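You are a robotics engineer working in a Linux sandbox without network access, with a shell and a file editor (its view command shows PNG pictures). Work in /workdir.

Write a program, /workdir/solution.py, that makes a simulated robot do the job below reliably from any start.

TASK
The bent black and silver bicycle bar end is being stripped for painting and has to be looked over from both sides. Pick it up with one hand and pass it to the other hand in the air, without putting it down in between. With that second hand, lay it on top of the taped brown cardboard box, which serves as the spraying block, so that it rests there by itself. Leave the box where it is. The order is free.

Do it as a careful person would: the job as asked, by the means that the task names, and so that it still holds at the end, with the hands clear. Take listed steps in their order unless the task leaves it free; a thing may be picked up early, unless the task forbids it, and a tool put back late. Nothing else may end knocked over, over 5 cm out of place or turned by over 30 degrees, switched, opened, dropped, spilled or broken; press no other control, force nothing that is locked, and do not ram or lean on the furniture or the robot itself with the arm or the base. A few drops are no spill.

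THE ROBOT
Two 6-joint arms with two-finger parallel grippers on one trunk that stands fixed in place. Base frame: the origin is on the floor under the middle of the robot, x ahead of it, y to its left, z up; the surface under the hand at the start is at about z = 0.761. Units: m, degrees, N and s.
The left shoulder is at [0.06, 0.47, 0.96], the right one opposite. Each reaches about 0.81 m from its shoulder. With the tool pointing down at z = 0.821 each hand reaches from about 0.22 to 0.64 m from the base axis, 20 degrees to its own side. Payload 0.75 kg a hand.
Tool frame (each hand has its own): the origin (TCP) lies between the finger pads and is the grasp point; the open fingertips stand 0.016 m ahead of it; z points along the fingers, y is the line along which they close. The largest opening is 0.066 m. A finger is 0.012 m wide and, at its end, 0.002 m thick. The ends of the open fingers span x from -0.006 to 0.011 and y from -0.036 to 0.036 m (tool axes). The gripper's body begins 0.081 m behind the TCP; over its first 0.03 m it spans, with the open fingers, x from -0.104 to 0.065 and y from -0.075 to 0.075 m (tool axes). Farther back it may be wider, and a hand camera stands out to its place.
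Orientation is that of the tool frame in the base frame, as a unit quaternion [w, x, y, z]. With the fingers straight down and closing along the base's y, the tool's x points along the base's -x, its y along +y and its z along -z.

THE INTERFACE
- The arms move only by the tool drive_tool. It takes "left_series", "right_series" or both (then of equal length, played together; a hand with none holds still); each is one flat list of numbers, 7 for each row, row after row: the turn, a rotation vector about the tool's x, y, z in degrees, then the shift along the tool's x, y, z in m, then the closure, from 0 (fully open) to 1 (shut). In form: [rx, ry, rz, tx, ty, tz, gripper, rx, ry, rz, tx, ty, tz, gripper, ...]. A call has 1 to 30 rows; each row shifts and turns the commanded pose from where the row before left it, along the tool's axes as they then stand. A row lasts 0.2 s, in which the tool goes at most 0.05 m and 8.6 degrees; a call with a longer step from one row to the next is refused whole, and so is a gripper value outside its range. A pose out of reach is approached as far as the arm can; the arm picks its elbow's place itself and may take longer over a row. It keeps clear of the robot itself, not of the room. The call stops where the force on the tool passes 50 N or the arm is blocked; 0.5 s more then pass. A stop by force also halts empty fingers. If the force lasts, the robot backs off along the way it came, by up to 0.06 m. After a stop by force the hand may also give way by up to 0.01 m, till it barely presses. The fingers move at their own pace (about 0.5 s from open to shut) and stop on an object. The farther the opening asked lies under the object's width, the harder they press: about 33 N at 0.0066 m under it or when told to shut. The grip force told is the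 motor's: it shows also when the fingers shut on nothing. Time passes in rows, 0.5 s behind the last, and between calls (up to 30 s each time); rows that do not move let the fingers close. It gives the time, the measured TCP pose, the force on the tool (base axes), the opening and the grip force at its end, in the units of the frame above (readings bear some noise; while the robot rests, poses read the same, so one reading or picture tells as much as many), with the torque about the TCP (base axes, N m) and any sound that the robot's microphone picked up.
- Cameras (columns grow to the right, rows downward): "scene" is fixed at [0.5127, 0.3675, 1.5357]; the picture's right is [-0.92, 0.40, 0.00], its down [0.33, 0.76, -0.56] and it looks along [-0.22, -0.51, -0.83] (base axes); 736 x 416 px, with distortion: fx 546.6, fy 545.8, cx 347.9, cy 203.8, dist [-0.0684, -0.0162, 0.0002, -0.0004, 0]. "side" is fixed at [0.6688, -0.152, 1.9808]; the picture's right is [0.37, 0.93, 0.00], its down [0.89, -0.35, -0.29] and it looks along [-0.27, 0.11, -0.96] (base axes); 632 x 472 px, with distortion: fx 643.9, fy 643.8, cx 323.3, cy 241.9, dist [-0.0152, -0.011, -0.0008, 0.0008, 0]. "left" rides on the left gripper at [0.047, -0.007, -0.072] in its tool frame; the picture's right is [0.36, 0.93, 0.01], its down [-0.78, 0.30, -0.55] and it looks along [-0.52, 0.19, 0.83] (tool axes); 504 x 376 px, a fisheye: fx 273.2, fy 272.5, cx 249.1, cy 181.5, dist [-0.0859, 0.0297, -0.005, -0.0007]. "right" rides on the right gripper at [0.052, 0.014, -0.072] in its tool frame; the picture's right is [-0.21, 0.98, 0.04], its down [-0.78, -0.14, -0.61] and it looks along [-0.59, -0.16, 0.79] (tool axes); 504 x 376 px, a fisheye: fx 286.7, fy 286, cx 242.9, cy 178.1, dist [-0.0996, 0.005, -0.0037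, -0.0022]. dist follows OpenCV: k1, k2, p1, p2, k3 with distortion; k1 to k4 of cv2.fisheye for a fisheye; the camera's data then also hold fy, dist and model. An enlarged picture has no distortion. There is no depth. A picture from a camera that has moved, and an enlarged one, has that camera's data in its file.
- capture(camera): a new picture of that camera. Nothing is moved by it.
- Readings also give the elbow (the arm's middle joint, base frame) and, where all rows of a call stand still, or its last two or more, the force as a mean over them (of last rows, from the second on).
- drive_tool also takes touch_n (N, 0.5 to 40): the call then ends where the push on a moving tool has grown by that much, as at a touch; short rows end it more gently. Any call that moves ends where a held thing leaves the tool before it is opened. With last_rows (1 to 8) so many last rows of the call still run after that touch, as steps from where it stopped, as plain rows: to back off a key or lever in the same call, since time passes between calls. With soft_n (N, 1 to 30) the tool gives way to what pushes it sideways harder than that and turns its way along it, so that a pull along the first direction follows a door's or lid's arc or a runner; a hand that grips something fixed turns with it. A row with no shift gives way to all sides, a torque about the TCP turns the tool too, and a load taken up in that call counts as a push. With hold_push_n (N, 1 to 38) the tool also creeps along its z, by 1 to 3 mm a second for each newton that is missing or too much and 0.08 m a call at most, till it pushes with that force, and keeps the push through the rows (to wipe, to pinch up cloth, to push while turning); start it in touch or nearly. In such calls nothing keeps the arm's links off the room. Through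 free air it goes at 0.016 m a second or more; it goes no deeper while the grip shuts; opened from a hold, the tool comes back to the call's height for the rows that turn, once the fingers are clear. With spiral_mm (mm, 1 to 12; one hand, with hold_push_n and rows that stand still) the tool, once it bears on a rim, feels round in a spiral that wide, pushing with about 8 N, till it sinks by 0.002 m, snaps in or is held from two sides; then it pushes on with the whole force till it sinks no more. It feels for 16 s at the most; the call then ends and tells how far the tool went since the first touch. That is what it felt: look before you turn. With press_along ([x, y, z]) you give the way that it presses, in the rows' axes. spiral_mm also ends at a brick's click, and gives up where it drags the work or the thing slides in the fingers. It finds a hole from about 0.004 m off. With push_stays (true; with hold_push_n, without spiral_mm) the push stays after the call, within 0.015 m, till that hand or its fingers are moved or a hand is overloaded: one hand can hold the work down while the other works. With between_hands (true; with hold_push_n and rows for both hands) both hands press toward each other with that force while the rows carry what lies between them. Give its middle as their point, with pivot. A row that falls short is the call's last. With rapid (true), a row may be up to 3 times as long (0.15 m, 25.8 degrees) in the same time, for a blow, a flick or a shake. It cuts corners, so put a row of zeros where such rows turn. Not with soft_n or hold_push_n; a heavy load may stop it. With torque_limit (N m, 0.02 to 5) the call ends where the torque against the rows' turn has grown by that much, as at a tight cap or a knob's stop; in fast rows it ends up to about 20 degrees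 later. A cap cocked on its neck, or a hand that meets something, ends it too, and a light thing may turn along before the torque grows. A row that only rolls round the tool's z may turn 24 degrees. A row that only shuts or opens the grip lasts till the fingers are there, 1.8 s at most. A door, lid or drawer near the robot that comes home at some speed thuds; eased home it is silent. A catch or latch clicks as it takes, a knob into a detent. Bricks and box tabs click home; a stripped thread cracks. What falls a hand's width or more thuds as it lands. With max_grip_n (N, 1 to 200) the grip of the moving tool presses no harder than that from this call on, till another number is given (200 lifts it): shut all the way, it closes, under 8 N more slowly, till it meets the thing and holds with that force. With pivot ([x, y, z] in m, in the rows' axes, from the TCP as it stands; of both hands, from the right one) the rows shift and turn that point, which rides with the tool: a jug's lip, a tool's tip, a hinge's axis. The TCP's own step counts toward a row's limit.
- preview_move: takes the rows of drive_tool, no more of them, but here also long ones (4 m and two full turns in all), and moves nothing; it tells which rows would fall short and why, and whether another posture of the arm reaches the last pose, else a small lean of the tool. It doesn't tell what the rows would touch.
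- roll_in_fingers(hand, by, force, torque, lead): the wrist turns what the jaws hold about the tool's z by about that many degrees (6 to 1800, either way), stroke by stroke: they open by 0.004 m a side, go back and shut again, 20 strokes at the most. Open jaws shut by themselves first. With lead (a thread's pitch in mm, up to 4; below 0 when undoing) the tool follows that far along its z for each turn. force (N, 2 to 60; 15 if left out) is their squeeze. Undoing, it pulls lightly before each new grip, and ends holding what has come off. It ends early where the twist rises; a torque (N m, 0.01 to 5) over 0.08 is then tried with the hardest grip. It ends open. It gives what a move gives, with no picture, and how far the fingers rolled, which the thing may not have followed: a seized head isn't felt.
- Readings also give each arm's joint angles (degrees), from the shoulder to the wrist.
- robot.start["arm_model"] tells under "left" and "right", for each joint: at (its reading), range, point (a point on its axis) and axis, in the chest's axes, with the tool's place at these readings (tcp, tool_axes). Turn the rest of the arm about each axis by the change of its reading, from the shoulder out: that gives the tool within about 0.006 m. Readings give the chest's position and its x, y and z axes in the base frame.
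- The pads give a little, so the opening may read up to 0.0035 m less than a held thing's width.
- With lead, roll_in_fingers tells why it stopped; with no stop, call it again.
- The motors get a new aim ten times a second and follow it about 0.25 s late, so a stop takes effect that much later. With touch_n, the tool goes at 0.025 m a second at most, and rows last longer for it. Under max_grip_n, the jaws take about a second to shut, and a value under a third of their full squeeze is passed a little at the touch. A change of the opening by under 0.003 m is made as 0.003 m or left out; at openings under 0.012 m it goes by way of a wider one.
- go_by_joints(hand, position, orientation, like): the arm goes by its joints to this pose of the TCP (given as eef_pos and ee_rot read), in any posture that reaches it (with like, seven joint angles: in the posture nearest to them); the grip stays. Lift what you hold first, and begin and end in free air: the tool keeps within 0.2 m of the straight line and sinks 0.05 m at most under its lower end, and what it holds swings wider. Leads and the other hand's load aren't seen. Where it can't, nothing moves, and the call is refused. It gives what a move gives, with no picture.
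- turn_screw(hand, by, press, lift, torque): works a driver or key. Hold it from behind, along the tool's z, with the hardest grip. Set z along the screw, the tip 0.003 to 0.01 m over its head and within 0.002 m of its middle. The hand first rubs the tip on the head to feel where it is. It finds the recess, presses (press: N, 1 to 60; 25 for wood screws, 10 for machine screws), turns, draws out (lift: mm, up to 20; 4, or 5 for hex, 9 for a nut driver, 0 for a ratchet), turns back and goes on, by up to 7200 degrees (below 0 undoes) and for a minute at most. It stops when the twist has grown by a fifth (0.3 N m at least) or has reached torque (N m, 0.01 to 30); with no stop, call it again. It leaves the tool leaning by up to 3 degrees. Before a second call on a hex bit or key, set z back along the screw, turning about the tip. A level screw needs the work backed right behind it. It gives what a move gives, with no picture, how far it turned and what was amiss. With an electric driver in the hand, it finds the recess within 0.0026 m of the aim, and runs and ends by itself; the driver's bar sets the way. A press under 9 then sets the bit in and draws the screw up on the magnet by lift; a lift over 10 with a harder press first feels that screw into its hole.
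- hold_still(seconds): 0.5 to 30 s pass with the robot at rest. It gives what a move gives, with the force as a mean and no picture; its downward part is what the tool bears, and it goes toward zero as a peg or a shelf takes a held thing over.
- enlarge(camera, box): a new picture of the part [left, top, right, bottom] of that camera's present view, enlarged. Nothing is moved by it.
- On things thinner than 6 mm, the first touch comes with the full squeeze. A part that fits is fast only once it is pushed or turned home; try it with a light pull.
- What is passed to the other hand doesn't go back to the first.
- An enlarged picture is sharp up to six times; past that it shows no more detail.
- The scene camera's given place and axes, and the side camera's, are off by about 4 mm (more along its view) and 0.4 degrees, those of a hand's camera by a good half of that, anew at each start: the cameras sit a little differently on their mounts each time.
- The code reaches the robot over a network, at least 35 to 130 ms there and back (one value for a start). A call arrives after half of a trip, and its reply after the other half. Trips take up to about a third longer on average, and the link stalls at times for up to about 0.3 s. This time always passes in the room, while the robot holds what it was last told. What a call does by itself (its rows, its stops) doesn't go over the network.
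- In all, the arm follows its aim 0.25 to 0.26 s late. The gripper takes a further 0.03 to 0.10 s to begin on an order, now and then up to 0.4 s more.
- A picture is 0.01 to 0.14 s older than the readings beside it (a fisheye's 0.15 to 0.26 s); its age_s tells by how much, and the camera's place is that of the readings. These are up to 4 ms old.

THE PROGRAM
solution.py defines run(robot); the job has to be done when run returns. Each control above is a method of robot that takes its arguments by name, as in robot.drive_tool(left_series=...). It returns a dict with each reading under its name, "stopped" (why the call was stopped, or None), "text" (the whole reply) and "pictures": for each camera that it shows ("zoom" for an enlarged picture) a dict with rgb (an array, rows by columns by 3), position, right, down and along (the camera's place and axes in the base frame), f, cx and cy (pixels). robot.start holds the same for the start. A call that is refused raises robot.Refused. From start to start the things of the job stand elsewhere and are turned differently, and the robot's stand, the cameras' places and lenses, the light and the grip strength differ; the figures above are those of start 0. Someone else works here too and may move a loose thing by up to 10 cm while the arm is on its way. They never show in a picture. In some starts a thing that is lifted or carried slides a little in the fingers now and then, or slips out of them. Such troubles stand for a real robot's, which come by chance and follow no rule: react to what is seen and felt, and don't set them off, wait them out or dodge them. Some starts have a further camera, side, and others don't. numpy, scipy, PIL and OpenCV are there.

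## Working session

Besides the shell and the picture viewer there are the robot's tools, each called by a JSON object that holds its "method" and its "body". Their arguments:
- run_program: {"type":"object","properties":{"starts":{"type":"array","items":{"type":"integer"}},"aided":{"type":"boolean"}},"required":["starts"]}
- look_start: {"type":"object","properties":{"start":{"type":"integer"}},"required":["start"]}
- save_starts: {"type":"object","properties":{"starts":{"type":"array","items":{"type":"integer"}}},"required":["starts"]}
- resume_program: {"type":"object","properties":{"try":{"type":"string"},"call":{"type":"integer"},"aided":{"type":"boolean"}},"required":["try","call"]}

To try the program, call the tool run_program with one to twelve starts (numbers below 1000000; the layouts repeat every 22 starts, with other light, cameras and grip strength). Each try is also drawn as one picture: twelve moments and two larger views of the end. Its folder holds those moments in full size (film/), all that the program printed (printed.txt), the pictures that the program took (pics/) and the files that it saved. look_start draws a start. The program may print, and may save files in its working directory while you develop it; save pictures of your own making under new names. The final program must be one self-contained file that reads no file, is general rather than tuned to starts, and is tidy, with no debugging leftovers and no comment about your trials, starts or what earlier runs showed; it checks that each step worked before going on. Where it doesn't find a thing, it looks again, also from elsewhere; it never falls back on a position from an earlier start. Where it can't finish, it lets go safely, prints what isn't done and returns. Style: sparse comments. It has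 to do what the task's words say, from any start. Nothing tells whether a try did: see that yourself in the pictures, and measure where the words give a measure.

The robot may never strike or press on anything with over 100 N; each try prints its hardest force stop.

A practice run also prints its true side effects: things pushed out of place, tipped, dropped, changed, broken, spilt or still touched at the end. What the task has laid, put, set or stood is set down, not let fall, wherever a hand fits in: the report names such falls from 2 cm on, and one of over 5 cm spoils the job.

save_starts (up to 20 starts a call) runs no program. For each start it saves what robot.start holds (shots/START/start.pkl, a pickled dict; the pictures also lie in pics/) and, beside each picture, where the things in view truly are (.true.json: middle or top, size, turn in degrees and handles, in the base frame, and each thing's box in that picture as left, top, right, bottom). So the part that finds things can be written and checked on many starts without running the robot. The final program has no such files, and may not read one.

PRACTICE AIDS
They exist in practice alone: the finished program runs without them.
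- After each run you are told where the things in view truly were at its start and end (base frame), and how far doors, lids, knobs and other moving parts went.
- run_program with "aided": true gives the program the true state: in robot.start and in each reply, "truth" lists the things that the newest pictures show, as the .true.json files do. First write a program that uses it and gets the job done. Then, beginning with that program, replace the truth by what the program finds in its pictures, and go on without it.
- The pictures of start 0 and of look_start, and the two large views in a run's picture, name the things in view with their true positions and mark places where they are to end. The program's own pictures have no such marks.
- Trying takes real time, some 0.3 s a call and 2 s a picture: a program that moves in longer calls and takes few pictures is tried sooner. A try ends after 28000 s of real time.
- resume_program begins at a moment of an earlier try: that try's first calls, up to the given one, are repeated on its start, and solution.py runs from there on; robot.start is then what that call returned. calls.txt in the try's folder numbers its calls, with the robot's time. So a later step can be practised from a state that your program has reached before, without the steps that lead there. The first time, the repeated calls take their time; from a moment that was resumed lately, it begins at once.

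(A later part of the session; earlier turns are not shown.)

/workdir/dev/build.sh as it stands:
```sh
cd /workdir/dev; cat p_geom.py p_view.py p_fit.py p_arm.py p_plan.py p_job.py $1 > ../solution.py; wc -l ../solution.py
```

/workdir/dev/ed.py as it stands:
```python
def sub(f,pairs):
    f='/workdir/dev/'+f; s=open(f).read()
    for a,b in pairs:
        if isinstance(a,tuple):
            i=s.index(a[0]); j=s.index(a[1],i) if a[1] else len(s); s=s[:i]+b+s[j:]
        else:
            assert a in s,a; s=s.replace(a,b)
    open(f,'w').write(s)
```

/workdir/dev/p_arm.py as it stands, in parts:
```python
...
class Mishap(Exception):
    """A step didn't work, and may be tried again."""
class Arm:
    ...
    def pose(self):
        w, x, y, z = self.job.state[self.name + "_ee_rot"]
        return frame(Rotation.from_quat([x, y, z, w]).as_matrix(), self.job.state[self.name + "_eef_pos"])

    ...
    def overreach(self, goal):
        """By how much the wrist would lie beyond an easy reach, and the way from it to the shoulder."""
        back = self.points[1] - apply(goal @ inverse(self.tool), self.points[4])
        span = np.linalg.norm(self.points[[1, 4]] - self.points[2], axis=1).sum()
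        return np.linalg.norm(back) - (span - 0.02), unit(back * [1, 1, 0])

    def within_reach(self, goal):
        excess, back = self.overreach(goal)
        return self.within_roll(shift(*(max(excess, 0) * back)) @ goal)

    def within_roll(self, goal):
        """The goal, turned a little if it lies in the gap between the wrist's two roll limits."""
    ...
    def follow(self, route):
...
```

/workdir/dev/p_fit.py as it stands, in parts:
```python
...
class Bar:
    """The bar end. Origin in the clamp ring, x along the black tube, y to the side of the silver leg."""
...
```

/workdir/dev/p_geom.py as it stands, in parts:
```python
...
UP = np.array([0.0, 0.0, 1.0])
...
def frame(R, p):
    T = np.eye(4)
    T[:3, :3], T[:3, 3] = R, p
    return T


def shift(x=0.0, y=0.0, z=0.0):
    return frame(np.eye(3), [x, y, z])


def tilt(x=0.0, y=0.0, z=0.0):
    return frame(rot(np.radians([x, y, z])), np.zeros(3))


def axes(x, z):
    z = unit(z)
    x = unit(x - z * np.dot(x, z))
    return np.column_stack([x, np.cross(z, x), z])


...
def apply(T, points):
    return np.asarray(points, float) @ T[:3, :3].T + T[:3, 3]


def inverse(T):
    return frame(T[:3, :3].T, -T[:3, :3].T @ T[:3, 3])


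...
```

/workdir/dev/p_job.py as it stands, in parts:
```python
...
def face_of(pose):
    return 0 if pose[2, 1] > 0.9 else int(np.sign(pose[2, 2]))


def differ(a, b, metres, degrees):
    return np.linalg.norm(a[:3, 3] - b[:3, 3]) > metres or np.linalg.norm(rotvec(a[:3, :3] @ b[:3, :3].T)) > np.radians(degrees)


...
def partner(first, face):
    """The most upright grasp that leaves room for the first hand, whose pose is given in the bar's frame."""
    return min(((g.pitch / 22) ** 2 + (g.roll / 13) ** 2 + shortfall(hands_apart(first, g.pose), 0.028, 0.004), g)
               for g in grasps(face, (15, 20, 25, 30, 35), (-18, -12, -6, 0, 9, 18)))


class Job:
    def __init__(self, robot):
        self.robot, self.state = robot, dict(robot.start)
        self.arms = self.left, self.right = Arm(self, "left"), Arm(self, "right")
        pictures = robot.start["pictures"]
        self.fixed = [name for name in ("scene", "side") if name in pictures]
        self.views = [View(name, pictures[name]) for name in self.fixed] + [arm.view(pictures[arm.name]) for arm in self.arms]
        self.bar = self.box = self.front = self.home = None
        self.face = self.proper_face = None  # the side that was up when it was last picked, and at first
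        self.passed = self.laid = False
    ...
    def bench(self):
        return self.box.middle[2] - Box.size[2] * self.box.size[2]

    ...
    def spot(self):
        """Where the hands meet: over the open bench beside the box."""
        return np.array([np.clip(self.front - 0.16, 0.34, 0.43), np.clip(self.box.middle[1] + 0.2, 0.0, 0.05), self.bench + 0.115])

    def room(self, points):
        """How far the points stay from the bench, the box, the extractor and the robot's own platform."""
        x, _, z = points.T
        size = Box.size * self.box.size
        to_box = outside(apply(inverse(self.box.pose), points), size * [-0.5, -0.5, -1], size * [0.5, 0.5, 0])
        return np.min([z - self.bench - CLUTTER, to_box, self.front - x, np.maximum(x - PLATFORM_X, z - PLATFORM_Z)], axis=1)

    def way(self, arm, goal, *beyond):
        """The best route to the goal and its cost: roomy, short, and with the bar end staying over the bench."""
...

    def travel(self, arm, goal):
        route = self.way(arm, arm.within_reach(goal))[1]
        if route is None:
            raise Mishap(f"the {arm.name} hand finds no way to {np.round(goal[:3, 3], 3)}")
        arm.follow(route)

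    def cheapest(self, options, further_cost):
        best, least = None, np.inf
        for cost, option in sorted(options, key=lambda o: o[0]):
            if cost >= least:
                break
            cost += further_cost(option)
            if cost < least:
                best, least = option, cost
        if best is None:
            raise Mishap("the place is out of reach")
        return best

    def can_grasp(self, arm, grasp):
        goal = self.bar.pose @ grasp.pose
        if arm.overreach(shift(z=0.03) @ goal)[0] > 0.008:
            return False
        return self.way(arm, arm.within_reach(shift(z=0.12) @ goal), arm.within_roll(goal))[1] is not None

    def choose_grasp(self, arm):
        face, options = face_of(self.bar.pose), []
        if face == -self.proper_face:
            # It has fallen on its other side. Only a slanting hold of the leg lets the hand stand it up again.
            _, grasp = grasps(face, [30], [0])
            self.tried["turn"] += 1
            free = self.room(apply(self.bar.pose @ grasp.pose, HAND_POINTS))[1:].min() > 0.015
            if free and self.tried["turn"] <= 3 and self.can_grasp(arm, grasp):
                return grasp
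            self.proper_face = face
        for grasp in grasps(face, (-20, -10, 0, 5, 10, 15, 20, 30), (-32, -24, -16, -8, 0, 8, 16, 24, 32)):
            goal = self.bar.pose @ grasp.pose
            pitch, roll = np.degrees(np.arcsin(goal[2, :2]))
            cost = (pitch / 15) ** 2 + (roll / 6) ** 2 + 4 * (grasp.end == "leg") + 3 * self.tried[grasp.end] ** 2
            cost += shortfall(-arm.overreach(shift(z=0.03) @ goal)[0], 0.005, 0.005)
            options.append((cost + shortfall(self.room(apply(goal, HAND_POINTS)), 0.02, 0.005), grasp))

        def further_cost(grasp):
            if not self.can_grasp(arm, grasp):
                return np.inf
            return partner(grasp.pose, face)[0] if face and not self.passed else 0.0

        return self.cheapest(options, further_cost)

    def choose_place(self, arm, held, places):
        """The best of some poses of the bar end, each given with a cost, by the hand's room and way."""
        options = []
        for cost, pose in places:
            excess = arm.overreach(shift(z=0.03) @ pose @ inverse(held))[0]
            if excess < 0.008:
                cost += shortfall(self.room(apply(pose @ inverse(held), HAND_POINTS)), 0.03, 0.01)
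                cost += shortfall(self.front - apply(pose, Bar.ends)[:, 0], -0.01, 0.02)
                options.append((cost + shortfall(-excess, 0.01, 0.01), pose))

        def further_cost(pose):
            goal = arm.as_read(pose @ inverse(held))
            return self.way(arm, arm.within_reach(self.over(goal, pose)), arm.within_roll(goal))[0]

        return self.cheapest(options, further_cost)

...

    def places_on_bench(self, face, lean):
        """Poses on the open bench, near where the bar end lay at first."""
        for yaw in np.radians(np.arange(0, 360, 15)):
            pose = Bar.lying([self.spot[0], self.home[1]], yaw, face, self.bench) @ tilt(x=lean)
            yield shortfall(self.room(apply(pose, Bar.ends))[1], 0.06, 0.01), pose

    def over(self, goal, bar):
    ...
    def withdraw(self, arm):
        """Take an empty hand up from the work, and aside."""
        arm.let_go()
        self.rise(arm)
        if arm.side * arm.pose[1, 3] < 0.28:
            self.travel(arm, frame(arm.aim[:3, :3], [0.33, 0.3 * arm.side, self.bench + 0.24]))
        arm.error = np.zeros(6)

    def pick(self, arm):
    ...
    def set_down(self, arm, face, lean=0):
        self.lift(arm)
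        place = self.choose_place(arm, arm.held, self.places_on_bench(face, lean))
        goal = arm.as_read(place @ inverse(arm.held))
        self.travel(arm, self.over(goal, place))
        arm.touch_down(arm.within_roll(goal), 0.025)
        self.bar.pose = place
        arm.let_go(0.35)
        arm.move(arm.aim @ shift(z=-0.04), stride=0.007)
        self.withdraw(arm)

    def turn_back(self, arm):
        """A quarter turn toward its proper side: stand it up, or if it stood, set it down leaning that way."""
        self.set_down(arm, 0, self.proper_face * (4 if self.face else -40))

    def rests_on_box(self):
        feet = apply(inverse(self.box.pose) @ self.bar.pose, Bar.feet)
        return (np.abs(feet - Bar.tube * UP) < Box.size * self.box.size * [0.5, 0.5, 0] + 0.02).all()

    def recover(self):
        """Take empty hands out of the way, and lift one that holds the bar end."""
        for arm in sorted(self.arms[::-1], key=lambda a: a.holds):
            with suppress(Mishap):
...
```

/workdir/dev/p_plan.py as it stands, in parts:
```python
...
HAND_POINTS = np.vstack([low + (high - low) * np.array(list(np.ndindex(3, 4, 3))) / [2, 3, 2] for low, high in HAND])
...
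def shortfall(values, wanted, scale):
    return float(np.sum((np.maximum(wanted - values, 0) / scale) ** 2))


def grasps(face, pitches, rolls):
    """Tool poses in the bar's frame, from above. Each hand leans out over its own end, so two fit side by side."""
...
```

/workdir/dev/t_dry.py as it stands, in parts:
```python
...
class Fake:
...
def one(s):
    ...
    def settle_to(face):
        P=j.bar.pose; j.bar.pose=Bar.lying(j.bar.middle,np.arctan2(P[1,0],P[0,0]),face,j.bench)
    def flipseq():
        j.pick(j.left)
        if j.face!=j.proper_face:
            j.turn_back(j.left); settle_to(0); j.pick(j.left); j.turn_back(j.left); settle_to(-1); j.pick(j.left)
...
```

{"method": "resume_program", "body": {"try": "015_start5", "call": 23, "aided": true}}

```text
start 5: the program ran to its end; ended at 149 s after 77 calls; force stops 0; side effects: left bar end tipped; picture: runs/018_start5/film.png
truly, at the start (base frame, m): left bar end middle [0.473, 0.151, 0.782], turned 90.0 degrees; sanding disc carton middle [0.43, -0.343, 0.803], turned 110.0 degrees; polishing mop middle [0.591, 0.061, 0.791], turned -100.0 degrees; hex key middle [0.626, 0.156, 0.77], turned 126.0 degrees; filter door middle [0.659, -0.428, 0.969], turned to 0.0 degrees (shut 0.0, open 110.0); bar of polishing compound middle [0.566, 0.303, 0.78], turned -33.0 degrees; hand brush middle [0.452, -0.538, 0.807], turned 3.0 degrees; extractor switch middle [0.65, -0.547, 1.057], turned to -0.0 degrees (shut 0.0, open 50.0)
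truly, at the end (base frame, m): left bar end middle [0.421, -0.34, 0.854], turned -80.0 degrees; sanding disc carton middle [0.429, -0.343, 0.803], turned 110.0 degrees; hand brush middle [0.452, -0.538, 0.807], turned 3.0 degrees; filter door middle [0.659, -0.428, 0.969], turned to 0.0 degrees (shut 0.0, open 110.0); extractor switch middle [0.65, -0.547, 1.057], turned to -0.0 degrees (shut 0.0, open 50.0); dust drawer middle [0.699, -0.434, 0.84], slid to 0.0 (shut 0.0, open 0.09); bar of polishing compound middle [0.566, 0.303, 0.78], turned -33.0 degrees; sanding block middle [0.609, 0.419, 0.783], turned -63.0 degrees; hex key middle [0.626, 0.156, 0.77], turned 126.0 degrees; steel plate middle [0.561, -0.744, 0.77], turned -17.0 degrees; alloy bar middle [0.41, -0.782, 0.772], turned -86.0 degrees; polishing mop middle [0.591, 0.061, 0.791], turned -100.0 degrees; aluminium angle middle [0.76, -0.413, 1.269], turned -91.0 degrees
truly, parts that move: filter door turns from 0 (shut) to 110 (open) degrees: 0 at the start, 0 to 0 on the way, 0 at the end; extractor switch turns from 0 (shut) to 50 (open) degrees: -0 at the start, -0 to -0 on the way, -0 at the end; dust drawer slides from 0 (shut) to 90 (open) mm: 0 at the start, 0 to 0 on the way, 0 at the end; table vice screw turns from -634 (shut) to 2336 (open) degrees: 0 at the start, 0 to 0 on the way, 0 at the end; drill table slides from 0 (shut) to 200 (open) mm: -0 at the start, -0 to -0 on the way, -0 at the end; table crank turns from 0 (shut) to 8000 (open) degrees: -0 at the start, -0 to -0 on the way, -0 at the end
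Done:
```

```bash
cd /workdir/dev && export OMP_NUM_THREADS=1 && python - <<'E'
from ed import sub
sub('p_job.py',[
("class Job:\n",'''def turning_grasp(face):
    """The slanting hold of the leg, with which a hand can stand the bar end up and stay clear of the bench."""
    return next(g for g in grasps(face, [30], [0]) if g.end == "leg")


class Job:
'''),
(("    def can_grasp","    def choose_place"),'''    def can_grasp(self, arm, grasp):
        goal = self.bar.pose @ grasp.pose
        if arm.overreach(shift(z=0.03) @ goal)[0] > 0.008:
            return False
        return self.way(arm, arm.within_reach(shift(z=0.12) @ goal), arm.within_roll(goal))[1] is not None

    def cramp(self, arm, goal, reserve=0.005):
        """The cost of a hand's pose for lack of reach or room."""
        return (shortfall(-arm.overreach(shift(z=0.03) @ goal)[0], reserve, reserve)
                + shortfall(self.room(apply(goal, HAND_POINTS)), 0.02, 0.005))

    def choose_grasp(self, arm):
        face, options = face_of(self.bar.pose), []
        if face == -self.proper_face:
            grasp = turning_grasp(face)
            if self.tried["turn"] > 5:
                self.proper_face = face
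            elif self.room(apply(self.bar.pose @ grasp.pose, HAND_POINTS))[1:].min() > 0.015 and self.can_grasp(arm, grasp):
                return grasp
        for grasp in grasps(face, (-20, -10, 0, 5, 10, 15, 20, 30), (-32, -24, -16, -8, 0, 8, 16, 24, 32)):
            goal = self.bar.pose @ grasp.pose
            pitch, roll = np.degrees(np.arcsin(goal[2, :2]))
            cost = (pitch / 15) ** 2 + (roll / 6) ** 2 + 4 * (grasp.end == "leg") + 3 * self.tried[grasp.end] ** 2
            options.append((cost + self.cramp(arm, goal), grasp))

        def further_cost(grasp):
            if not self.can_grasp(arm, grasp):
                return np.inf
            return partner(grasp.pose, face)[0] if face == self.proper_face and not self.passed else 0.0

        return self.cheapest(options, further_cost)

'''),
("            yield shortfall(self.room(apply(pose, Bar.ends))[1], 0.06, 0.01), pose\n",
 "            cost = self.cramp(arm, pose @ turning_grasp(face).pose, 0.1) if face else 0.0\n            yield cost + shortfall(self.room(apply(pose, Bar.ends))[1], 0.06, 0.01), pose\n"),
('''def places_on_bench(self, face, lean):
        """Poses on the open bench, near where the bar end lay at first."""''','''def places_on_bench(self, arm, face, lean):
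        """Poses on the open bench, near where the bar end lay at first, in which it is easy to take again."""'''),
("self.places_on_bench(face, lean)","self.places_on_bench(arm, face, lean)"),
(("    def turn_back","    def rests_on_box"),'''    def turn_back(self, arm):
        """One step in turning a fallen bar end back over: set it handier, stand it up, or lean it to its proper side."""
        self.tried["turn"] += 1
        if not self.face:
            self.set_down(arm, 0, -40 * self.proper_face)
        elif differ(inverse(arm.held), turning_grasp(self.face).pose, 0.02, 12):
            self.set_down(arm, self.face)
        else:
            self.set_down(arm, 0, 4 * self.proper_face)

'''),
("frame(arm.aim[:3, :3], [0.33,","frame(axes(arm.aim[:3, 0], -UP), [0.33,"),
])
sub('t_dry.py',[(("    def flipseq","    try:"),'''    sd=j.set_down
    def sd2(arm,face,lean=0): sd(arm,face,lean); settle_to(face if abs(lean)<10 else j.proper_face)
    j.set_down=sd2
    if FLIP: j.proper_face=1; j.bar.pose=j.bar.pose@tilt(z=int(sys.argv[1])*s); j.bar.pose[:3,3]+=j.home-j.bar.middle; settle_to(-1)
    def flipseq():
        j.pick(j.left)
        while j.face!=j.proper_face:
            j.turn_back(j.left); j.pick(j.left)
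''')])
E
python t_dry.py 47; python t_dry.py
```

```text
 0 r5/0 hd -165 zt 3 l30/0 hd 178 zt 62 r0/0 hd 75 zt 40 r5/0 [417 4s] l30/-12 [79 0s] hd 107 zt 33 [38 0s] room [ 4 30 70 22] apart 25 far 178 near -321 q5 14
 1 l30/0 hd 178 zt 62 r0/0 hd 90 zt 40 r5/0 [280 3s] l30/-12 [77 0s] hd -6 zt 33 [82 1s] room [ 4 33 45 88] apart 24 far 71 near -330 q5 14
 2 r10/0 hd 135 zt 7 l30/0 hd 178 zt 62 r0/0 hd -15 zt 40 r5/0 [472 2s] l30/-12 [91 0s] hd 118 zt 33 [36 0s] room [ 4 14  6 24] apart 24 far 4 near -241 q5 13
 3 l30/0 hd 178 zt 62 r0/0 hd 90 zt 40 r5/0 [274 4s] l30/-12 [77 0s] hd 117 zt 33 [40 0s] room [ 4 33 41 83] apart 24 far 98 near -286 q5 34
 4 l30/0 hd 178 zt 62 r0/0 hd 60 zt 40 r5/0 [267 2s] l30/-12 [80 0s] hd 132 zt 33 [38 0s] room [ 4 30 16 35] apart 25 far 113 near -214 q5 11
 5 r5/0 hd 105 zt 3 l30/0 hd -167 zt 62 r0/0 hd 90 zt 40 r5/0 [399 5s] l30/-12 [76 0s] hd 133 zt 33 [39 0s] room [ 4 35 40 88] apart 26 far 85 near -249 q5 16
 6 l30/0 hd -167 zt 62 r0/0 hd 90 zt 40 r5/0 [251 3s] l30/-12 [77 0s] hd 137 zt 33 [39 0s] room [ 4 31 24 66] apart 24 far 131 near -230 q5 19
 7 r-20/0 hd 119 zt 23 l30/0 hd 178 zt 62 r0/0 hd 75 zt 40 r0/0 [366 3s] l35/-18 [78 0s] hd 94 zt 40 [40 1s] room [ 4 25 38 80] apart 27 far 95 near -263 q5 18
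 8 r5/0 hd 135 zt 3 l30/0 hd 178 zt 62 r0/0 hd 60 zt 40 r5/0 [417 3s] l30/-12 [81 0s] hd 101 zt 33 [37 0s] room [ 4 23 10 52] apart 24 far 44 near -223 q5 15
 9 r5/0 hd -180 zt 3 r5/0 hd -180 zt 3 r5/0 hd -180 zt 3 r5/0 hd -180 zt 3 r5/0 hd -180 zt 3 r5/0 hd -180 zt 3 r5/0 [596 5s] l35/9 [86 0s] hd -43 zt 37 [74 1s] room [46 27  0 93] apart 27 far 36 near -298 q5 44
10 r5/0 hd 135 zt 3 l30/0 hd 178 zt 62 r0/0 hd 75 zt 40 r5/0 [394 4s] l30/-12 [79 0s] hd 101 zt 33 [37 1s] room [ 4 32 31 58] apart 24 far 128 near -289 q5 16
11 r15/0 hd -89 zt 12 r10/0 hd -75 zt 7 r10/0 hd -75 zt 7 r10/0 hd -75 zt 7 r10/0 hd -75 zt 7 r10/0 hd -75 zt 7 r10/0 [721 2s] l30/9 [110 0s] hd -74 zt 32 [69 1s] room [ 40  30  19 106] apart 29 far 41 near -358 q5 57
12 l30/0 hd 178 zt 62 l0/8 hd -150 zt 48 r5/0 [287 2s] l30/-12 [86 0s] hd 128 zt 33 [34 1s] room [ 14  33  27 107] apart 25 far 71 near -257 q5 9
13 l30/0 hd 178 zt 62 r0/0 hd 75 zt 40 r5/0 [284 2s] l30/-12 [79 0s] hd 109 zt 33 [34 0s] room [ 4 33 47 72] apart 25 far 70 near -246 q5 7
14 r5/0 hd -90 zt 3 r5/0 hd -90 zt 3 r5/0 hd -90 zt 3 r5/0 hd -90 zt 3 r5/0 hd -90 zt 3 r5/0 hd -90 zt 3 r5/0 [661 2s] l35/9 [102 0s] hd -81 zt 37 [49 1s] room [ 46  32 -25  80] apart 27 far 88 near -274 q5 55
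15 r0/-8 hd 120 zt 11 l30/0 hd 178 zt 62 r0/0 hd 75 zt 40 r5/0 [366 2s] l30/-12 [78 0s] hd 5 zt 33 [68 1s] room [ 4 33  7 10] apart 24 far 41 near -289 q5 16
16 r5/0 hd 105 zt 3 l30/0 hd -152 zt 62 r0/0 hd 90 zt 40 r5/0 [369 5s] l30/-12 [77 0s] hd 101 zt 33 [38 0s] room [ 4 29 42 62] apart 24 far 40 near -268 q5 17
17 l30/0 hd 148 zt 62 r0/0 hd 90 zt 40 r5/0 [296 4s] l30/-12 [76 0s] hd 134 zt 33 [34 0s] room [ 4 33 36 45] apart 26 far 182 near -293 q5 35
18 l30/0 hd 178 zt 62 r0/0 hd 75 zt 40 r5/0 [294 4s] l30/-12 [79 0s] hd 39 zt 33 [130 1s] room [ 4 32 58 81] apart 25 far 24 near -361 q5 24
19 r5/0 hd -105 zt 3 l30/0 hd 178 zt 62 r0/0 hd 75 zt 40 r5/0 [400 3s] l30/-12 [80 0s] hd 103 zt 33 [40 0s] room [ 4 33 11 18] apart 25 far 10 near -309 q5 28
20 r5/0 hd 105 zt 3 l30/0 hd -167 zt 62 r0/0 hd 90 zt 40 r5/0 [399 5s] l30/-12 [77 0s] hd 153 zt 33 [38 0s] room [ 4 33  3 82] apart 24 far 85 near -234 q5 16
21 r5/0 hd 120 zt 3 l30/0 hd -167 zt 62 r0/0 hd 75 zt 40 r5/0 [386 4s] l30/-12 [79 0s] hd 124 zt 33 [38 0s] room [ 4 29 49 55] apart 24 far 146 near -291 q5 8
 0 r5/0 [53 0s] l30/-12 [63 0s] hd 107 zt 33 [38 0s] room [ 46  30 129 135] apart 25 far 191 near -280 q5 31
 1 r5/0 [53 0s] l30/-12 [74 0s] hd -6 zt 33 [82 1s] room [45 33 30 91] apart 24 far 71 near -330 q5 44
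 2 r5/0 [61 0s] l30/-12 [66 0s] hd 118 zt 33 [36 0s] room [46 36  7 54] apart 24 far 19 near -240 q5 24
 3 r5/0 [49 0s] l30/-12 [67 0s] hd 117 zt 33 [40 0s] room [ 47  33  51 140] apart 24 far 98 near -263 q5 43
 4 r5/0 [55 0s] l30/-12 [63 0s] hd 132 zt 33 [38 0s] room [ 46  31  37 105] apart 25 far 92 near -188 q5 37
 5 r5/0 [52 0s] l30/-12 [76 0s] hd 133 zt 33 [39 0s] room [ 46  35  33 143] apart 26 far 132 near -233 q5 43
 6 r5/0 [49 0s] l30/-12 [64 0s] hd 137 zt 33 [39 0s] room [ 47  31  21 120] apart 24 far 111 near -207 q5 41
 7 l0/0 [58 0s] r35/0 [61 0s] hd 34 zt 32 [39 1s] room [ 42  30  60 130] apart 29 far 87 near -238 q5 26
 8 r5/0 [72 0s] l30/-12 [94 0s] hd 101 zt 33 [37 0s] room [46 30 -5 65] apart 24 far 15 near -223 q5 17
 9 r5/0 [49 0s] l30/-12 [73 0s] hd 103 zt 33 [39 0s] room [ 45  29  35 142] apart 25 far 73 near -241 q5 33
10 r5/0 [46 0s] l30/-12 [65 0s] hd 101 zt 33 [37 1s] room [46 38 60 58] apart 24 far 157 near -277 q5 16
11 l0/0 [60 0s] r35/0 [65 0s] hd -43 zt 32 [77 1s] room [41 30 63 58] apart 28 far 42 near -313 q5 53
12 r10/0 [69 0s] l25/-12 [105 0s] hd 37 zt 29 [117 1s] room [44 33 23 94] apart 27 far 42 near -301 q5 34
13 r5/0 [54 0s] l30/-12 [64 0s] hd 109 zt 33 [34 0s] room [ 46  33  65 120] apart 25 far 86 near -218 q5 35
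14 l0/0 [61 0s] r35/0 [76 0s] hd 21 zt 32 [41 1s] room [42 31 39 59] apart 28 far 113 near -225 q5 15
15 l0/0 [66 0s] r35/0 [62 0s] hd -59 zt 32 [76 1s] room [42 30 45 83] apart 28 far 29 near -295 q5 45
16 r5/0 [72 0s] l30/-12 [90 0s] hd 101 zt 33 [38 0s] room [ 46  29  25 145] apart 24 far 56 near -248 q5 26
17 r5/0 [51 0s] l30/-12 [66 0s] hd 134 zt 33 [34 0s] room [ 45  33  51 143] apart 26 far 148 near -272 q5 43
18 r0/0 [51 0s] l35/-18 [74 0s] hd 45 zt 40 [132 1s] room [46 29 59 92] apart 27 far 24 near -361 q5 28
19 r5/0 [45 0s] l30/-12 [77 0s] hd 103 zt 33 [40 0s] room [ 46  33  11 131] apart 25 far 10 near -245 q5 41
20 r5/0 [51 0s] l30/-12 [72 0s] hd 153 zt 33 [38 0s] room [ 46  33  15 145] apart 24 far 111 near -234 q5 44
21 r5/0 [49 0s] l30/-12 [71 0s] hd 124 zt 33 [38 0s] room [ 46  31  81 128] apart 24 far 180 near -299 q5 42
```

```bash
cd /workdir/dev && export OMP_NUM_THREADS=1 && python - <<'E'
from ed import sub
sub('p_job.py',[
(("    def travel","    def cheapest"),'''    def travel(self, arm, *goals):
        """Go to whichever of the goals has the best way."""
        _, route = min((self.way(arm, arm.within_reach(goal)) for goal in goals), key=lambda w: w[0])
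        if route is None:
            raise Mishap(f"the {arm.name} hand finds no way to {np.round(goals[0][:3, 3], 3)}")
        arm.follow(route)

'''),
("            self.travel(arm, frame(axes(arm.aim[:3, 0], -UP), [0.33, 0.3 * arm.side, self.bench + 0.24]))\n",
 "            aside = [0.33, 0.3 * arm.side, self.bench + 0.24]\n            self.travel(arm, frame(arm.aim[:3, :3], aside), frame(axes(arm.aim[:3, 0], -UP), aside))\n"),
("""    def can_grasp(self, arm, grasp):
        goal = self.bar.pose @ grasp.pose
""","""    def can_grasp(self, arm, goal):
"""),
("    def cramp(",'''    def can_turn(self, arm, bar):
        goal = bar @ turning_grasp(face_of(bar)).pose
        return self.room(apply(goal, HAND_POINTS))[1:].min() > 0.015 and self.can_grasp(arm, goal)

    def cramp('''),
(("            grasp = turning_grasp(face)\n","        for grasp in grasps(face, (-20"),'''            if self.tried["turn"] > 3:
                self.proper_face = face
            elif self.can_turn(arm, self.bar.pose):
                return turning_grasp(face)
'''),
("not self.can_grasp(arm, grasp):","not self.can_grasp(arm, self.bar.pose @ grasp.pose):"),
("self.cramp(arm, pose @ turning_grasp(face).pose, 0.1) if face else 0.0","self.cramp(arm, pose @ turning_grasp(face).pose, 0.1) + 20 * (not self.can_turn(arm, pose)) if face else 0"),
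("[self.spot[0], self.home[1]]","[self.spot[0] + 0.03, self.home[1]]"),
])
E
python t_dry.py 47 | cut -c1-170; python t_dry.py | awk '{print $1,$3,$6,$12}' | tr '\n' ';'
```

```text
 0 r5/0 hd -135 zt 3 l30/0 hd 163 zt 62 r0/0 hd 75 zt 40 r5/0 [421 4s] l30/-12 [79 0s] hd 107 zt 33 [38 0s] room [ 4 30 53 27] apart 25 far 134 near -352 q5 29
 1 l30/0 hd -167 zt 62 r0/0 hd 90 zt 40 r5/0 [274 3s] l30/-12 [77 0s] hd -6 zt 33 [82 1s] room [ 4 33 42 91] apart 24 far 71 near -330 q5 7
 2 r10/0 hd 120 zt 7 l30/0 hd 178 zt 62 r0/0 hd -30 zt 40 r5/0 [480 4s] l30/-12 [93 0s] hd 118 zt 33 [36 0s] room [ 4 14  6 54] apart 24 far 4 near -240 q5 18
 3 l30/0 hd -167 zt 62 r0/0 hd 90 zt 40 r5/0 [272 3s] l30/-12 [77 0s] hd 117 zt 33 [40 0s] room [ 4 33 34 98] apart 24 far 98 near -285 q5 30
 4 l30/0 hd -77 zt 62 l0/0 hd -45 zt 40 l0/0 [291 1s] r35/0 [60 0s] hd 68 zt 32 [38 0s] room [14 30 10 18] apart 28 far 76 near -188 q5 31
 5 r5/0 hd 120 zt 3 l30/0 hd -167 zt 62 r0/0 hd 90 zt 40 r5/0 [400 6s] l30/-12 [76 0s] hd 133 zt 33 [39 1s] room [  4  35  33 105] apart 26 far 74 near -231 q5 15
 6 l30/0 hd -167 zt 62 r0/0 hd 90 zt 40 r5/0 [252 3s] l30/-12 [77 0s] hd 137 zt 33 [39 0s] room [ 4 31 23 92] apart 24 far 128 near -224 q5 20
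 7 r-20/0 hd 119 zt 23 l30/0 hd -167 zt 62 l-10/0 hd -114 zt 41 r5/-8 [371 4s] l35/-12 [80 0s] hd 90 zt 38 [41 1s] room [ 14  26  38 120] apart 24 far 95 near -275 q5 6
 8 r5/0 hd -120 zt 3 l30/0 hd -167 zt 62 r0/0 hd 60 zt 40 r5/0 [454 4s] l30/-12 [81 0s] hd 101 zt 33 [37 0s] room [ 4 19 -5 16] apart 24 far 44 near -237 q5 15
 9 r5/0 hd -135 zt 3 l30/0 hd -167 zt 62 r0/0 hd 75 zt 40 r5/0 [397 5s] l30/-12 [79 0s] hd 103 zt 33 [39 0s] room [ 4 29 13 27] apart 25 far 73 near -257 q5 22
10 r5/0 hd -120 zt 3 l30/0 hd -167 zt 62 r0/0 hd 75 zt 40 r5/0 [401 4s] l30/-12 [79 0s] hd 101 zt 33 [37 1s] room [ 4 30  8 36] apart 24 far 124 near -289 q5 16
11 r15/0 hd -74 zt 12 r15/0 hd -74 zt 12 r15/0 hd -74 zt 12 r15/0 hd -74 zt 12 r15/0 [532 3s] l25/9 [110 0s] hd -72 zt 28 [56 1s] room [40 32 -5 98] apart 30 far 41 near 
12 l30/0 hd -92 zt 62 l0/0 hd -105 zt 40 l0/0 [265 2s] r35/0 [103 0s] hd -26 zt 32 [78 1s] room [14 30 34 41] apart 29 far 45 near -302 q5 16
13 l30/0 hd -77 zt 62 l0/0 hd -45 zt 40 l0/0 [298 2s] r35/0 [60 0s] hd 105 zt 32 [39 0s] room [14 30 40 36] apart 29 far 70 near -218 q5 10
14 r5/0 hd -105 zt 3 r5/0 hd -105 zt 3 r5/0 hd -105 zt 3 r5/0 hd -105 zt 3 r5/0 [463 3s] l35/9 [100 0s] hd -81 zt 37 [49 1s] room [ 46  32 -25  80] apart 27 far 88 near -
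15 r0/-8 hd 120 zt 11 l30/0 hd 178 zt 62 r0/0 hd 75 zt 40 r5/0 [370 4s] l30/-12 [78 1s] hd 5 zt 33 [68 1s] room [ 4 33  7 35] apart 24 far 41 near -289 q5 17
16 r5/0 hd 105 zt 3 r5/0 hd 105 zt 3 r5/0 hd 105 zt 3 r5/0 hd 105 zt 3 r5/0 [425 10s] l35/9 [74 0s] hd -5 zt 37 [77 1s] room [46 35 36 74] apart 27 far 40 near -335 q5 21
17 l30/0 hd 178 zt 62 r0/0 hd 90 zt 40 r5/0 [293 4s] l30/-12 [76 0s] hd 134 zt 33 [34 1s] room [ 4 33 53 45] apart 26 far 172 near -298 q5 34
18 l30/0 hd -167 zt 62 r0/0 hd 90 zt 40 r5/0 [295 4s] l30/-12 [77 0s] hd 39 zt 33 [88 1s] room [ 4 32 56 83] apart 25 far 24 near -361 q5 26
19 r5/0 hd -120 zt 3 l30/0 hd -92 zt 62 l0/0 hd -150 zt 40 r5/0 [417 4s] l30/-12 [87 0s] hd 103 zt 33 [40 0s] room [17 33 -3 31] apart 25 far 10 near -305 q5 9
20 r5/0 hd 120 zt 3 l30/0 hd -167 zt 62 r0/0 hd 90 zt 40 r5/0 [401 6s] l30/-12 [77 0s] hd 153 zt 33 [38 0s] room [ 4 33 -5 82] apart 24 far 72 near -234 q5 16
21 r5/0 hd 105 zt 3 r0/0 hd 120 zt 4 l30/0 hd -167 zt 62 r0/0 hd 75 zt 40 r5/0 [479 6s] l30/-12 [79 0s] hd 124 zt 33 [37 0s] room [ 4 28 36 55] apart 24 far 134 near -291
0 [53 [63 [38;1 [53 [74 [82;2 [61 [66 [36;3 [49 [67 [40;4 [55 [63 [37;5 [52 [76 [39;6 [49 [64 [39;7 [58 [61 [39;8 [72 [94 [37;9 [49 [73 [39;10 [46 [65 [37;11 [60 [65 [77;12 [69 [105 [72;13 [54 [64 [34;14 [61 [76 [41;15 [66 [62 [76;16 [72 [90 [38;17 [51 [66 [34;18 [51 [74 [90;19 [45 [77 [40;20 [51 [72 [38;21 [49 [71 [37;
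```

```bash
cd /workdir && sh dev/build.sh p_log.py
```

```text
1328 ../solution.py
```

{"method": "run_program", "body": {"starts": [1003,2017,3041,4052,5069,6078,7085,8096], "aided": true}}

```text
start 1003: the program ran to its end; ended at 102 s after 70 calls; force stops 0; side effects: none; picture: runs/019_start1003/film.png
truly, at the start (base frame, m): left bar end middle [0.496, 0.044, 0.767], turned -69.0 degrees; sanding disc carton middle [0.428, -0.22, 0.789], turned 96.0 degrees; pinch bolt middle [0.438, 0.118, 0.774], turned -69.0 degrees; filter door middle [0.643, -0.386, 0.955], turned to 0.0 degrees (shut 0.0, open 110.0); hand brush middle [0.429, -0.481, 0.792], turned -1.0 degrees; polishing mop middle [0.612, 0.147, 0.776], turned -150.0 degrees; extractor switch middle [0.625, -0.505, 1.042], turned to -0.0 degrees (shut 0.0, open 50.0); dust drawer middle [0.682, -0.395, 0.825], slid to 0.0 (shut 0.0, open 0.09); hex key middle [0.563, 0.36, 0.755], turned -50.0 degrees
truly, at the end (base frame, m): left bar end middle [0.437, -0.228, 0.84], turned -137.0 degrees; sanding disc carton middle [0.428, -0.22, 0.789], turned 96.0 degrees; pinch bolt middle [0.484, -0.146, 0.846], turned -137.0 degrees; hand brush middle [0.429, -0.481, 0.792], turned -1.0 degrees; filter door middle [0.643, -0.386, 0.955], turned to 0.0 degrees (shut 0.0, open 110.0); extractor switch middle [0.625, -0.505, 1.042], turned to -0.0 degrees (shut 0.0, open 50.0); hex key middle [0.563, 0.36, 0.755], turned -50.0 degrees; dust drawer middle [0.682, -0.395, 0.825], slid to 0.0 (shut 0.0, open 0.09); bar of polishing compound middle [0.592, 0.47, 0.765], turned -102.0 degrees; polishing mop middle [0.612, 0.147, 0.776], turned -150.0 degrees
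truly, parts that move: filter door turns from 0 (shut) to 110 (open) degrees: 0 at the start, 0 to 0 on the way, 0 at the end; extractor switch turns from 0 (shut) to 50 (open) degrees: -0 at the start, -0 to -0 on the way, -0 at the end; dust drawer slides from 0 (shut) to 90 (open) mm: 0 at the start, 0 to 0 on the way, 0 at the end; table vice screw turns from -634 (shut) to 2336 (open) degrees: 0 at the start, 0 to 0 on the way, 0 at the end; table crank turns from 0 (shut) to 8000 (open) degrees: -0 at the start, -0 to -0 on the way, -0 at the end
Done:

start 2017: the program ran to its end; ended at 114 s after 72 calls; force stops 0; side effects: none; picture: runs/019_start2017/film.png
truly, at the start (base frame, m): left bar end middle [0.414, 0.106, 0.782], turned 121.0 degrees; sanding disc carton middle [0.463, -0.206, 0.804], turned 172.0 degrees; filter door middle [0.573, -0.33, 0.97], turned to 0.0 degrees (shut 0.0, open 110.0); pinch bolt middle [0.484, 0.043, 0.789], turned 121.0 degrees; hand brush middle [0.359, -0.426, 0.807], turned -1.0 degrees; extractor switch middle [0.556, -0.448, 1.057], turned to -0.0 degrees (shut 0.0, open 50.0); hex key middle [0.568, 0.168, 0.77], turned -126.0 degrees; dust drawer middle [0.612, -0.338, 0.84], slid to 0.0 (shut 0.0, open 0.09); polishing mop middle [0.595, 0.033, 0.791], turned -54.0 degrees; bar of polishing compound middle [0.518, 0.332, 0.78], turned -69.0 degrees; aluminium angle middle [0.674, -0.322, 1.269], turned -95.0 degrees; steel tube middle [0.735, -0.268, 1.215], turned -91.0 degrees; dark red tube middle [0.739, -0.241, 1.215], turned -91.0 degrees; thin alloy rod middle [0.745, -0.224, 1.214], turned -91.0 degrees; sanding block middle [0.563, 0.422, 0.783], turned -34.0 degrees
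truly, at the end (base frame, m): left bar end middle [0.47, -0.2, 0.853], turned -58.0 degrees; sanding disc carton middle [0.464, -0.206, 0.804], turned 172.0 degrees; hand brush middle [0.359, -0.426, 0.807], turned -1.0 degrees; filter door middle [0.573, -0.33, 0.97], turned to 0.0 degrees (shut 0.0, open 110.0); extractor switch middle [0.556, -0.448, 1.057], turned to -0.0 degrees (shut 0.0, open 50.0); bar of polishing compound middle [0.518, 0.332, 0.78], turned -69.0 degrees; dust drawer middle [0.612, -0.338, 0.84], slid to 0.0 (shut 0.0, open 0.09); sanding block middle [0.563, 0.422, 0.783], turned -34.0 degrees; hex key middle [0.568, 0.168, 0.77], turned -126.0 degrees; aluminium angle middle [0.674, -0.322, 1.269], turned -95.0 degrees; alloy bar middle [0.287, -0.656, 0.772], turned -79.0 degrees; polishing mop middle [0.595, 0.033, 0.791], turned -54.0 degrees
truly, parts that move: filter door turns from 0 (shut) to 110 (open) degrees: 0 at the start, 0 to 0 on the way, 0 at the end; extractor switch turns from 0 (shut) to 50 (open) degrees: -0 at the start, -0 to -0 on the way, -0 at the end; dust drawer slides from 0 (shut) to 90 (open) mm: 0 at the start, 0 to 0 on the way, 0 at the end; table vice screw turns from -634 (shut) to 2336 (open) degrees: 0 at the start, 0 to 0 on the way, 0 at the end; table crank turns from 0 (shut) to 8000 (open) degrees: -0 at the start, -0 to -0 on the way, -0 at the end
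Done:

start 3041: the program ran to its end; ended at 104 s after 69 calls; force stops 0; side effects: none; picture: runs/019_start3041/film.png
truly, at the start (base frame, m): left bar end middle [0.474, 0.151, 0.782], turned 91.0 degrees; sanding disc carton middle [0.43, -0.343, 0.803], turned 110.0 degrees; pinch bolt middle [0.505, 0.062, 0.788], turned 91.0 degrees; polishing mop middle [0.591, 0.061, 0.791], turned -100.0 degrees; hex key middle [0.626, 0.156, 0.77], turned 126.0 degrees; filter door middle [0.659, -0.428, 0.969], turned to 0.0 degrees (shut 0.0, open 110.0); bar of polishing compound middle [0.566, 0.303, 0.78], turned -33.0 degrees; hand brush middle [0.452, -0.538, 0.807], turned 3.0 degrees
truly, at the end (base frame, m): left bar end middle [0.446, -0.335, 0.854], turned -111.0 degrees; sanding disc carton middle [0.428, -0.343, 0.803], turned 110.0 degrees; hand brush middle [0.452, -0.538, 0.807], turned 3.0 degrees; pinch bolt middle [0.452, -0.241, 0.86], turned -111.0 degrees; filter door middle [0.659, -0.428, 0.969], turned to 0.0 degrees (shut 0.0, open 110.0); dust drawer middle [0.699, -0.434, 0.84], slid to 0.0 (shut 0.0, open 0.09); bar of polishing compound middle [0.566, 0.303, 0.78], turned -33.0 degrees; sanding block middle [0.609, 0.419, 0.783], turned -63.0 degrees; hex key middle [0.626, 0.156, 0.77], turned 126.0 degrees; steel plate middle [0.561, -0.744, 0.77], turned -17.0 degrees; polishing mop middle [0.591, 0.061, 0.791], turned -100.0 degrees; alloy bar middle [0.41, -0.782, 0.772], turned -86.0 degrees; drill plug middle [0.734, -0.733, 0.883], turned -87.0 degrees; steel tube middle [0.817, -0.356, 1.215], turned -87.0 degrees
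truly, parts that move: filter door turns from 0 (shut) to 110 (open) degrees: 0 at the start, 0 to 0 on the way, 0 at the end; dust drawer slides from 0 (shut) to 90 (open) mm: 0 at the start, 0 to 0 on the way, 0 at the end; table vice screw turns from -634 (shut) to 2336 (open) degrees: 0 at the start, 0 to 0 on the way, 0 at the end; drill table slides from 0 (shut) to 200 (open) mm: -0 at the start, -0 to -0 on the way, -0 at the end; table vice jaw slides from -7 (shut) to 26 (open) mm: 0 at the start, 0 to 0 on the way, 0 at the end; table crank turns from 0 (shut) to 8000 (open) degrees: -0 at the start, -0 to -0 on the way, -0 at the end
Done:

start 4052: the program ran to its end; ended at 170 s after 131 calls; force stops 0; side effects: none; picture: runs/019_start4052/film.png
truly, at the start (base frame, m): left bar end middle [0.428, 0.015, 0.765], turned -71.0 degrees; sanding disc carton middle [0.413, -0.195, 0.785], turned 59.0 degrees; filter door middle [0.578, -0.348, 0.952], turned to 0.0 degrees (shut 0.0, open 110.0); hand brush middle [0.361, -0.436, 0.789], turned -3.0 degrees; pinch bolt middle [0.372, 0.09, 0.771], turned -71.0 degrees; dust drawer middle [0.617, -0.358, 0.822], slid to 0.0 (shut 0.0, open 0.09); aluminium angle middle [0.679, -0.343, 1.251], turned -97.0 degrees; steel tube middle [0.742, -0.292, 1.198], turned -93.0 degrees; hex key middle [0.497, 0.296, 0.753], turned -83.0 degrees; dark red tube middle [0.747, -0.265, 1.197], turned -93.0 degrees
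truly, at the end (base frame, m): left bar end middle [0.424, -0.207, 0.834], turned -114.0 degrees; sanding disc carton middle [0.418, -0.2, 0.785], turned 56.0 degrees; hand brush middle [0.361, -0.436, 0.789], turned -3.0 degrees; pinch bolt middle [0.434, -0.113, 0.84], turned -114.0 degrees; filter door middle [0.578, -0.348, 0.952], turned to 0.0 degrees (shut 0.0, open 110.0); hex key middle [0.497, 0.296, 0.753], turned -83.0 degrees; dust drawer middle [0.617, -0.358, 0.822], slid to 0.0 (shut 0.0, open 0.09); bar of polishing compound middle [0.514, 0.481, 0.763], turned -105.0 degrees; polishing mop middle [0.59, 0.21, 0.773], turned -129.0 degrees; alloy bar middle [0.288, -0.668, 0.754], turned -95.0 degrees; sanding block middle [0.574, 0.593, 0.765], turned -1.0 degrees; aluminium angle middle [0.679, -0.343, 1.251], turned -97.0 degrees
truly, parts that move: filter door turns from 0 (shut) to 110 (open) degrees: 0 at the start, 0 to 0 on the way, 0 at the end; dust drawer slides from 0 (shut) to 90 (open) mm: 0 at the start, 0 to 0 on the way, 0 at the end; table crank turns from 0 (shut) to 8000 (open) degrees: -0 at the start, -0 to -0 on the way, -0 at the end; table vice screw turns from -634 (shut) to 2336 (open) degrees: 0 at the start, 0 to 0 on the way, 0 at the end
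Done:

start 5069: the program ran to its end; ended at 112 s after 78 calls; force stops 0; side effects: none; picture: runs/019_start5069/film.png
truly, at the start (base frame, m): left bar end middle [0.382, 0.091, 0.777], turned 117.0 degrees; sanding disc carton middle [0.505, -0.171, 0.795], turned -150.0 degrees; pinch bolt middle [0.449, 0.024, 0.783], turned 117.0 degrees; filter door middle [0.641, -0.344, 0.964], turned to 0.0 degrees (shut 0.0, open 110.0); hand brush middle [0.423, -0.43, 0.801], turned -3.0 degrees; polishing mop middle [0.59, 0.101, 0.785], turned -84.0 degrees; extractor switch middle [0.619, -0.461, 1.052], turned to -0.0 degrees (shut 0.0, open 50.0); dust drawer middle [0.68, -0.354, 0.834], slid to 0.0 (shut 0.0, open 0.09); hex key middle [0.667, 0.205, 0.765], turned -53.0 degrees; bar of polishing compound middle [0.609, 0.366, 0.775], turned -136.0 degrees
truly, at the end (base frame, m): left bar end middle [0.513, -0.177, 0.842], turned -140.0 degrees; sanding disc carton middle [0.505, -0.171, 0.795], turned -150.0 degrees; hand brush middle [0.423, -0.43, 0.801], turned -3.0 degrees; filter door middle [0.641, -0.344, 0.964], turned to 0.0 degrees (shut 0.0, open 110.0); pinch bolt middle [0.564, -0.098, 0.848], turned -140.0 degrees; bar of polishing compound middle [0.609, 0.366, 0.775], turned -136.0 degrees; dust drawer middle [0.68, -0.354, 0.834], slid to 0.0 (shut 0.0, open 0.09); polishing mop middle [0.59, 0.101, 0.785], turned -84.0 degrees; hex key middle [0.667, 0.205, 0.765], turned -53.0 degrees; alloy bar middle [0.345, -0.652, 0.766], turned -87.0 degrees; steel plate middle [0.49, -0.626, 0.765], turned -78.0 degrees; sanding block middle [0.662, 0.478, 0.777], turned -24.0 degrees
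truly, parts that move: filter door turns from 0 (shut) to 110 (open) degrees: 0 at the start, 0 to 0 on the way, 0 at the end; extractor switch turns from 0 (shut) to 50 (open) degrees: -0 at the start, -0 to -0 on the way, -0 at the end; dust drawer slides from 0 (shut) to 90 (open) mm: 0 at the start, 0 to 0 on the way, 0 at the end; table crank turns from 0 (shut) to 8000 (open) degrees: -0 at the start, -0 to -0 on the way, -0 at the end; table vice screw turns from -634 (shut) to 2336 (open) degrees: 0 at the start, 0 to 0 on the way, 0 at the end
Done:

start 6078: the program ran to its end; ended at 111 s after 75 calls; force stops 0; side effects: none; picture: runs/019_start6078/film.png
truly, at the start (base frame, m): left bar end middle [0.403, 0.177, 0.777], turned -177.0 degrees; sanding disc carton middle [0.44, -0.114, 0.799], turned 64.0 degrees; pinch bolt middle [0.491, 0.211, 0.783], turned -177.0 degrees; polishing mop middle [0.614, 0.241, 0.786], turned -49.0 degrees; hex key middle [0.602, 0.368, 0.765], turned -119.0 degrees; filter door middle [0.612, -0.352, 0.964], turned to 0.0 degrees (shut 0.0, open 110.0); hand brush middle [0.393, -0.434, 0.802], turned -4.0 degrees
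truly, at the end (base frame, m): left bar end middle [0.434, -0.113, 0.85], turned 74.0 degrees; sanding disc carton middle [0.44, -0.114, 0.799], turned 64.0 degrees; pinch bolt middle [0.437, -0.207, 0.856], turned 74.0 degrees; hand brush middle [0.393, -0.434, 0.802], turned -4.0 degrees; filter door middle [0.612, -0.352, 0.964], turned to 0.0 degrees (shut 0.0, open 110.0); extractor switch middle [0.587, -0.469, 1.052], turned to -0.0 degrees (shut 0.0, open 50.0); hex key middle [0.602, 0.368, 0.765], turned -119.0 degrees; dust drawer middle [0.65, -0.362, 0.835], slid to 0.0 (shut 0.0, open 0.09); polishing mop middle [0.614, 0.241, 0.786], turned -49.0 degrees; alloy bar middle [0.314, -0.667, 0.767], turned -42.0 degrees
truly, parts that move: filter door turns from 0 (shut) to 110 (open) degrees: 0 at the start, 0 to 0 on the way, 0 at the end; extractor switch turns from 0 (shut) to 50 (open) degrees: -0 at the start, -0 to -0 on the way, -0 at the end; dust drawer slides from 0 (shut) to 90 (open) mm: 0 at the start, 0 to 0 on the way, 0 at the end; table crank turns from 0 (shut) to 8000 (open) degrees: -0 at the start, -0 to -0 on the way, -0 at the end
Done:

start 7085: the program ran to its end; ended at 124 s after 79 calls; force stops 0; side effects: none; picture: runs/019_start7085/film.png
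truly, at the start (base frame, m): left bar end middle [0.45, 0.143, 0.778], turned 115.0 degrees; sanding disc carton middle [0.536, -0.153, 0.799], turned -29.0 degrees; pinch bolt middle [0.514, 0.074, 0.784], turned 115.0 degrees; filter door middle [0.658, -0.318, 0.965], turned to 0.0 degrees (shut 0.0, open 110.0); hand brush middle [0.457, -0.438, 0.802], turned 6.0 degrees; filter cartridge middle [0.718, -0.319, 0.945], turned -84.0 degrees; hex key middle [0.573, 0.195, 0.766], turned -113.0 degrees; extractor switch middle [0.655, -0.437, 1.052], turned to -0.0 degrees (shut 0.0, open 50.0); dust drawer middle [0.697, -0.322, 0.835], slid to 0.0 (shut 0.0, open 0.09)
truly, at the end (base frame, m): left bar end middle [0.527, -0.162, 0.85], turned 110.0 degrees; sanding disc carton middle [0.536, -0.153, 0.799], turned -29.0 degrees; hand brush middle [0.457, -0.438, 0.802], turned 6.0 degrees; pinch bolt middle [0.584, -0.237, 0.856], turned 110.0 degrees; bar of polishing compound middle [0.529, 0.334, 0.776], turned -22.0 degrees; filter door middle [0.658, -0.318, 0.965], turned to 0.0 degrees (shut 0.0, open 110.0); hex key middle [0.573, 0.195, 0.766], turned -113.0 degrees; extractor switch middle [0.655, -0.437, 1.052], turned to -0.0 degrees (shut 0.0, open 50.0); sanding block middle [0.566, 0.466, 0.778], turned 8.0 degrees; filter cartridge middle [0.718, -0.319, 0.945], turned -84.0 degrees; dust drawer middle [0.697, -0.322, 0.835], slid to 0.0 (shut 0.0, open 0.09); polishing mop middle [0.638, 0.117, 0.786], turned -83.0 degrees
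truly, parts that move: filter door turns from 0 (shut) to 110 (open) degrees: 0 at the start, 0 to 0 on the way, 0 at the end; extractor switch turns from 0 (shut) to 50 (open) degrees: -0 at the start, -0 to -0 on the way, -0 at the end; dust drawer slides from 0 (shut) to 90 (open) mm: 0 at the start, 0 to 0 on the way, 0 at the end; table vice screw turns from -634 (shut) to 2336 (open) degrees: 0 at the start, 0 to 0 on the way, 0 at the end; table crank turns from 0 (shut) to 8000 (open) degrees: -0 at the start, -0 to -0 on the way, -0 at the end; drill table slides from 0 (shut) to 200 (open) mm: -0 at the start, -0 to -0 on the way, -0 at the end; table vice jaw slides from -7 (shut) to 26 (open) mm: 0 at the start, 0 to 0 on the way, 0 at the end
Done:

start 8096: the program ran to its end; ended at 161 s after 85 calls; force stops 0; side effects: none; picture: runs/019_start8096/film.png
truly, at the start (base frame, m): left bar end middle [0.435, 0.071, 0.775], turned -78.0 degrees; sanding disc carton middle [0.45, -0.161, 0.798], turned -146.0 degrees; pinch bolt middle [0.389, 0.153, 0.782], turned -78.0 degrees; polishing mop middle [0.541, 0.233, 0.784], turned -115.0 degrees; hand brush middle [0.497, -0.395, 0.8], turned 6.0 degrees; filter door middle [0.698, -0.275, 0.963], turned to 0.0 degrees (shut 0.0, open 110.0); hex key middle [0.55, 0.366, 0.763], turned -36.0 degrees; extractor switch middle [0.694, -0.395, 1.05], turned to -0.0 degrees (shut 0.0, open 50.0)
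truly, at the end (base frame, m): left bar end middle [0.458, -0.159, 0.849], turned -136.0 degrees; sanding disc carton middle [0.445, -0.163, 0.798], turned -147.0 degrees; hand brush middle [0.497, -0.395, 0.8], turned 6.0 degrees; pinch bolt middle [0.503, -0.076, 0.855], turned -136.0 degrees; polishing mop middle [0.541, 0.233, 0.784], turned -115.0 degrees; hex key middle [0.55, 0.366, 0.763], turned -36.0 degrees; bar of polishing compound middle [0.444, 0.518, 0.773], turned -43.0 degrees; filter door middle [0.698, -0.275, 0.963], turned to 0.0 degrees (shut 0.0, open 110.0); alloy bar middle [0.456, -0.626, 0.765], turned -47.0 degrees; steel plate middle [0.561, -0.573, 0.763], turned -75.0 degrees; dust drawer middle [0.738, -0.279, 0.833], slid to 0.0 (shut 0.0, open 0.09); sanding block middle [0.504, 0.641, 0.776], turned 53.0 degrees
truly, parts that move: filter door turns from 0 (shut) to 110 (open) degrees: 0 at the start, 0 to 0 on the way, 0 at the end; extractor switch turns from 0 (shut) to 50 (open) degrees: -0 at the start, -0 to -0 on the way, -0 at the end; table crank turns from 0 (shut) to 8000 (open) degrees: -0 at the start, -0 to -0 on the way, -0 at the end; dust drawer slides from 0 (shut) to 90 (open) mm: 0 at the start, 0 to 0 on the way, 0 at the end
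Setback: the bar end isn't where it was
Done:
```

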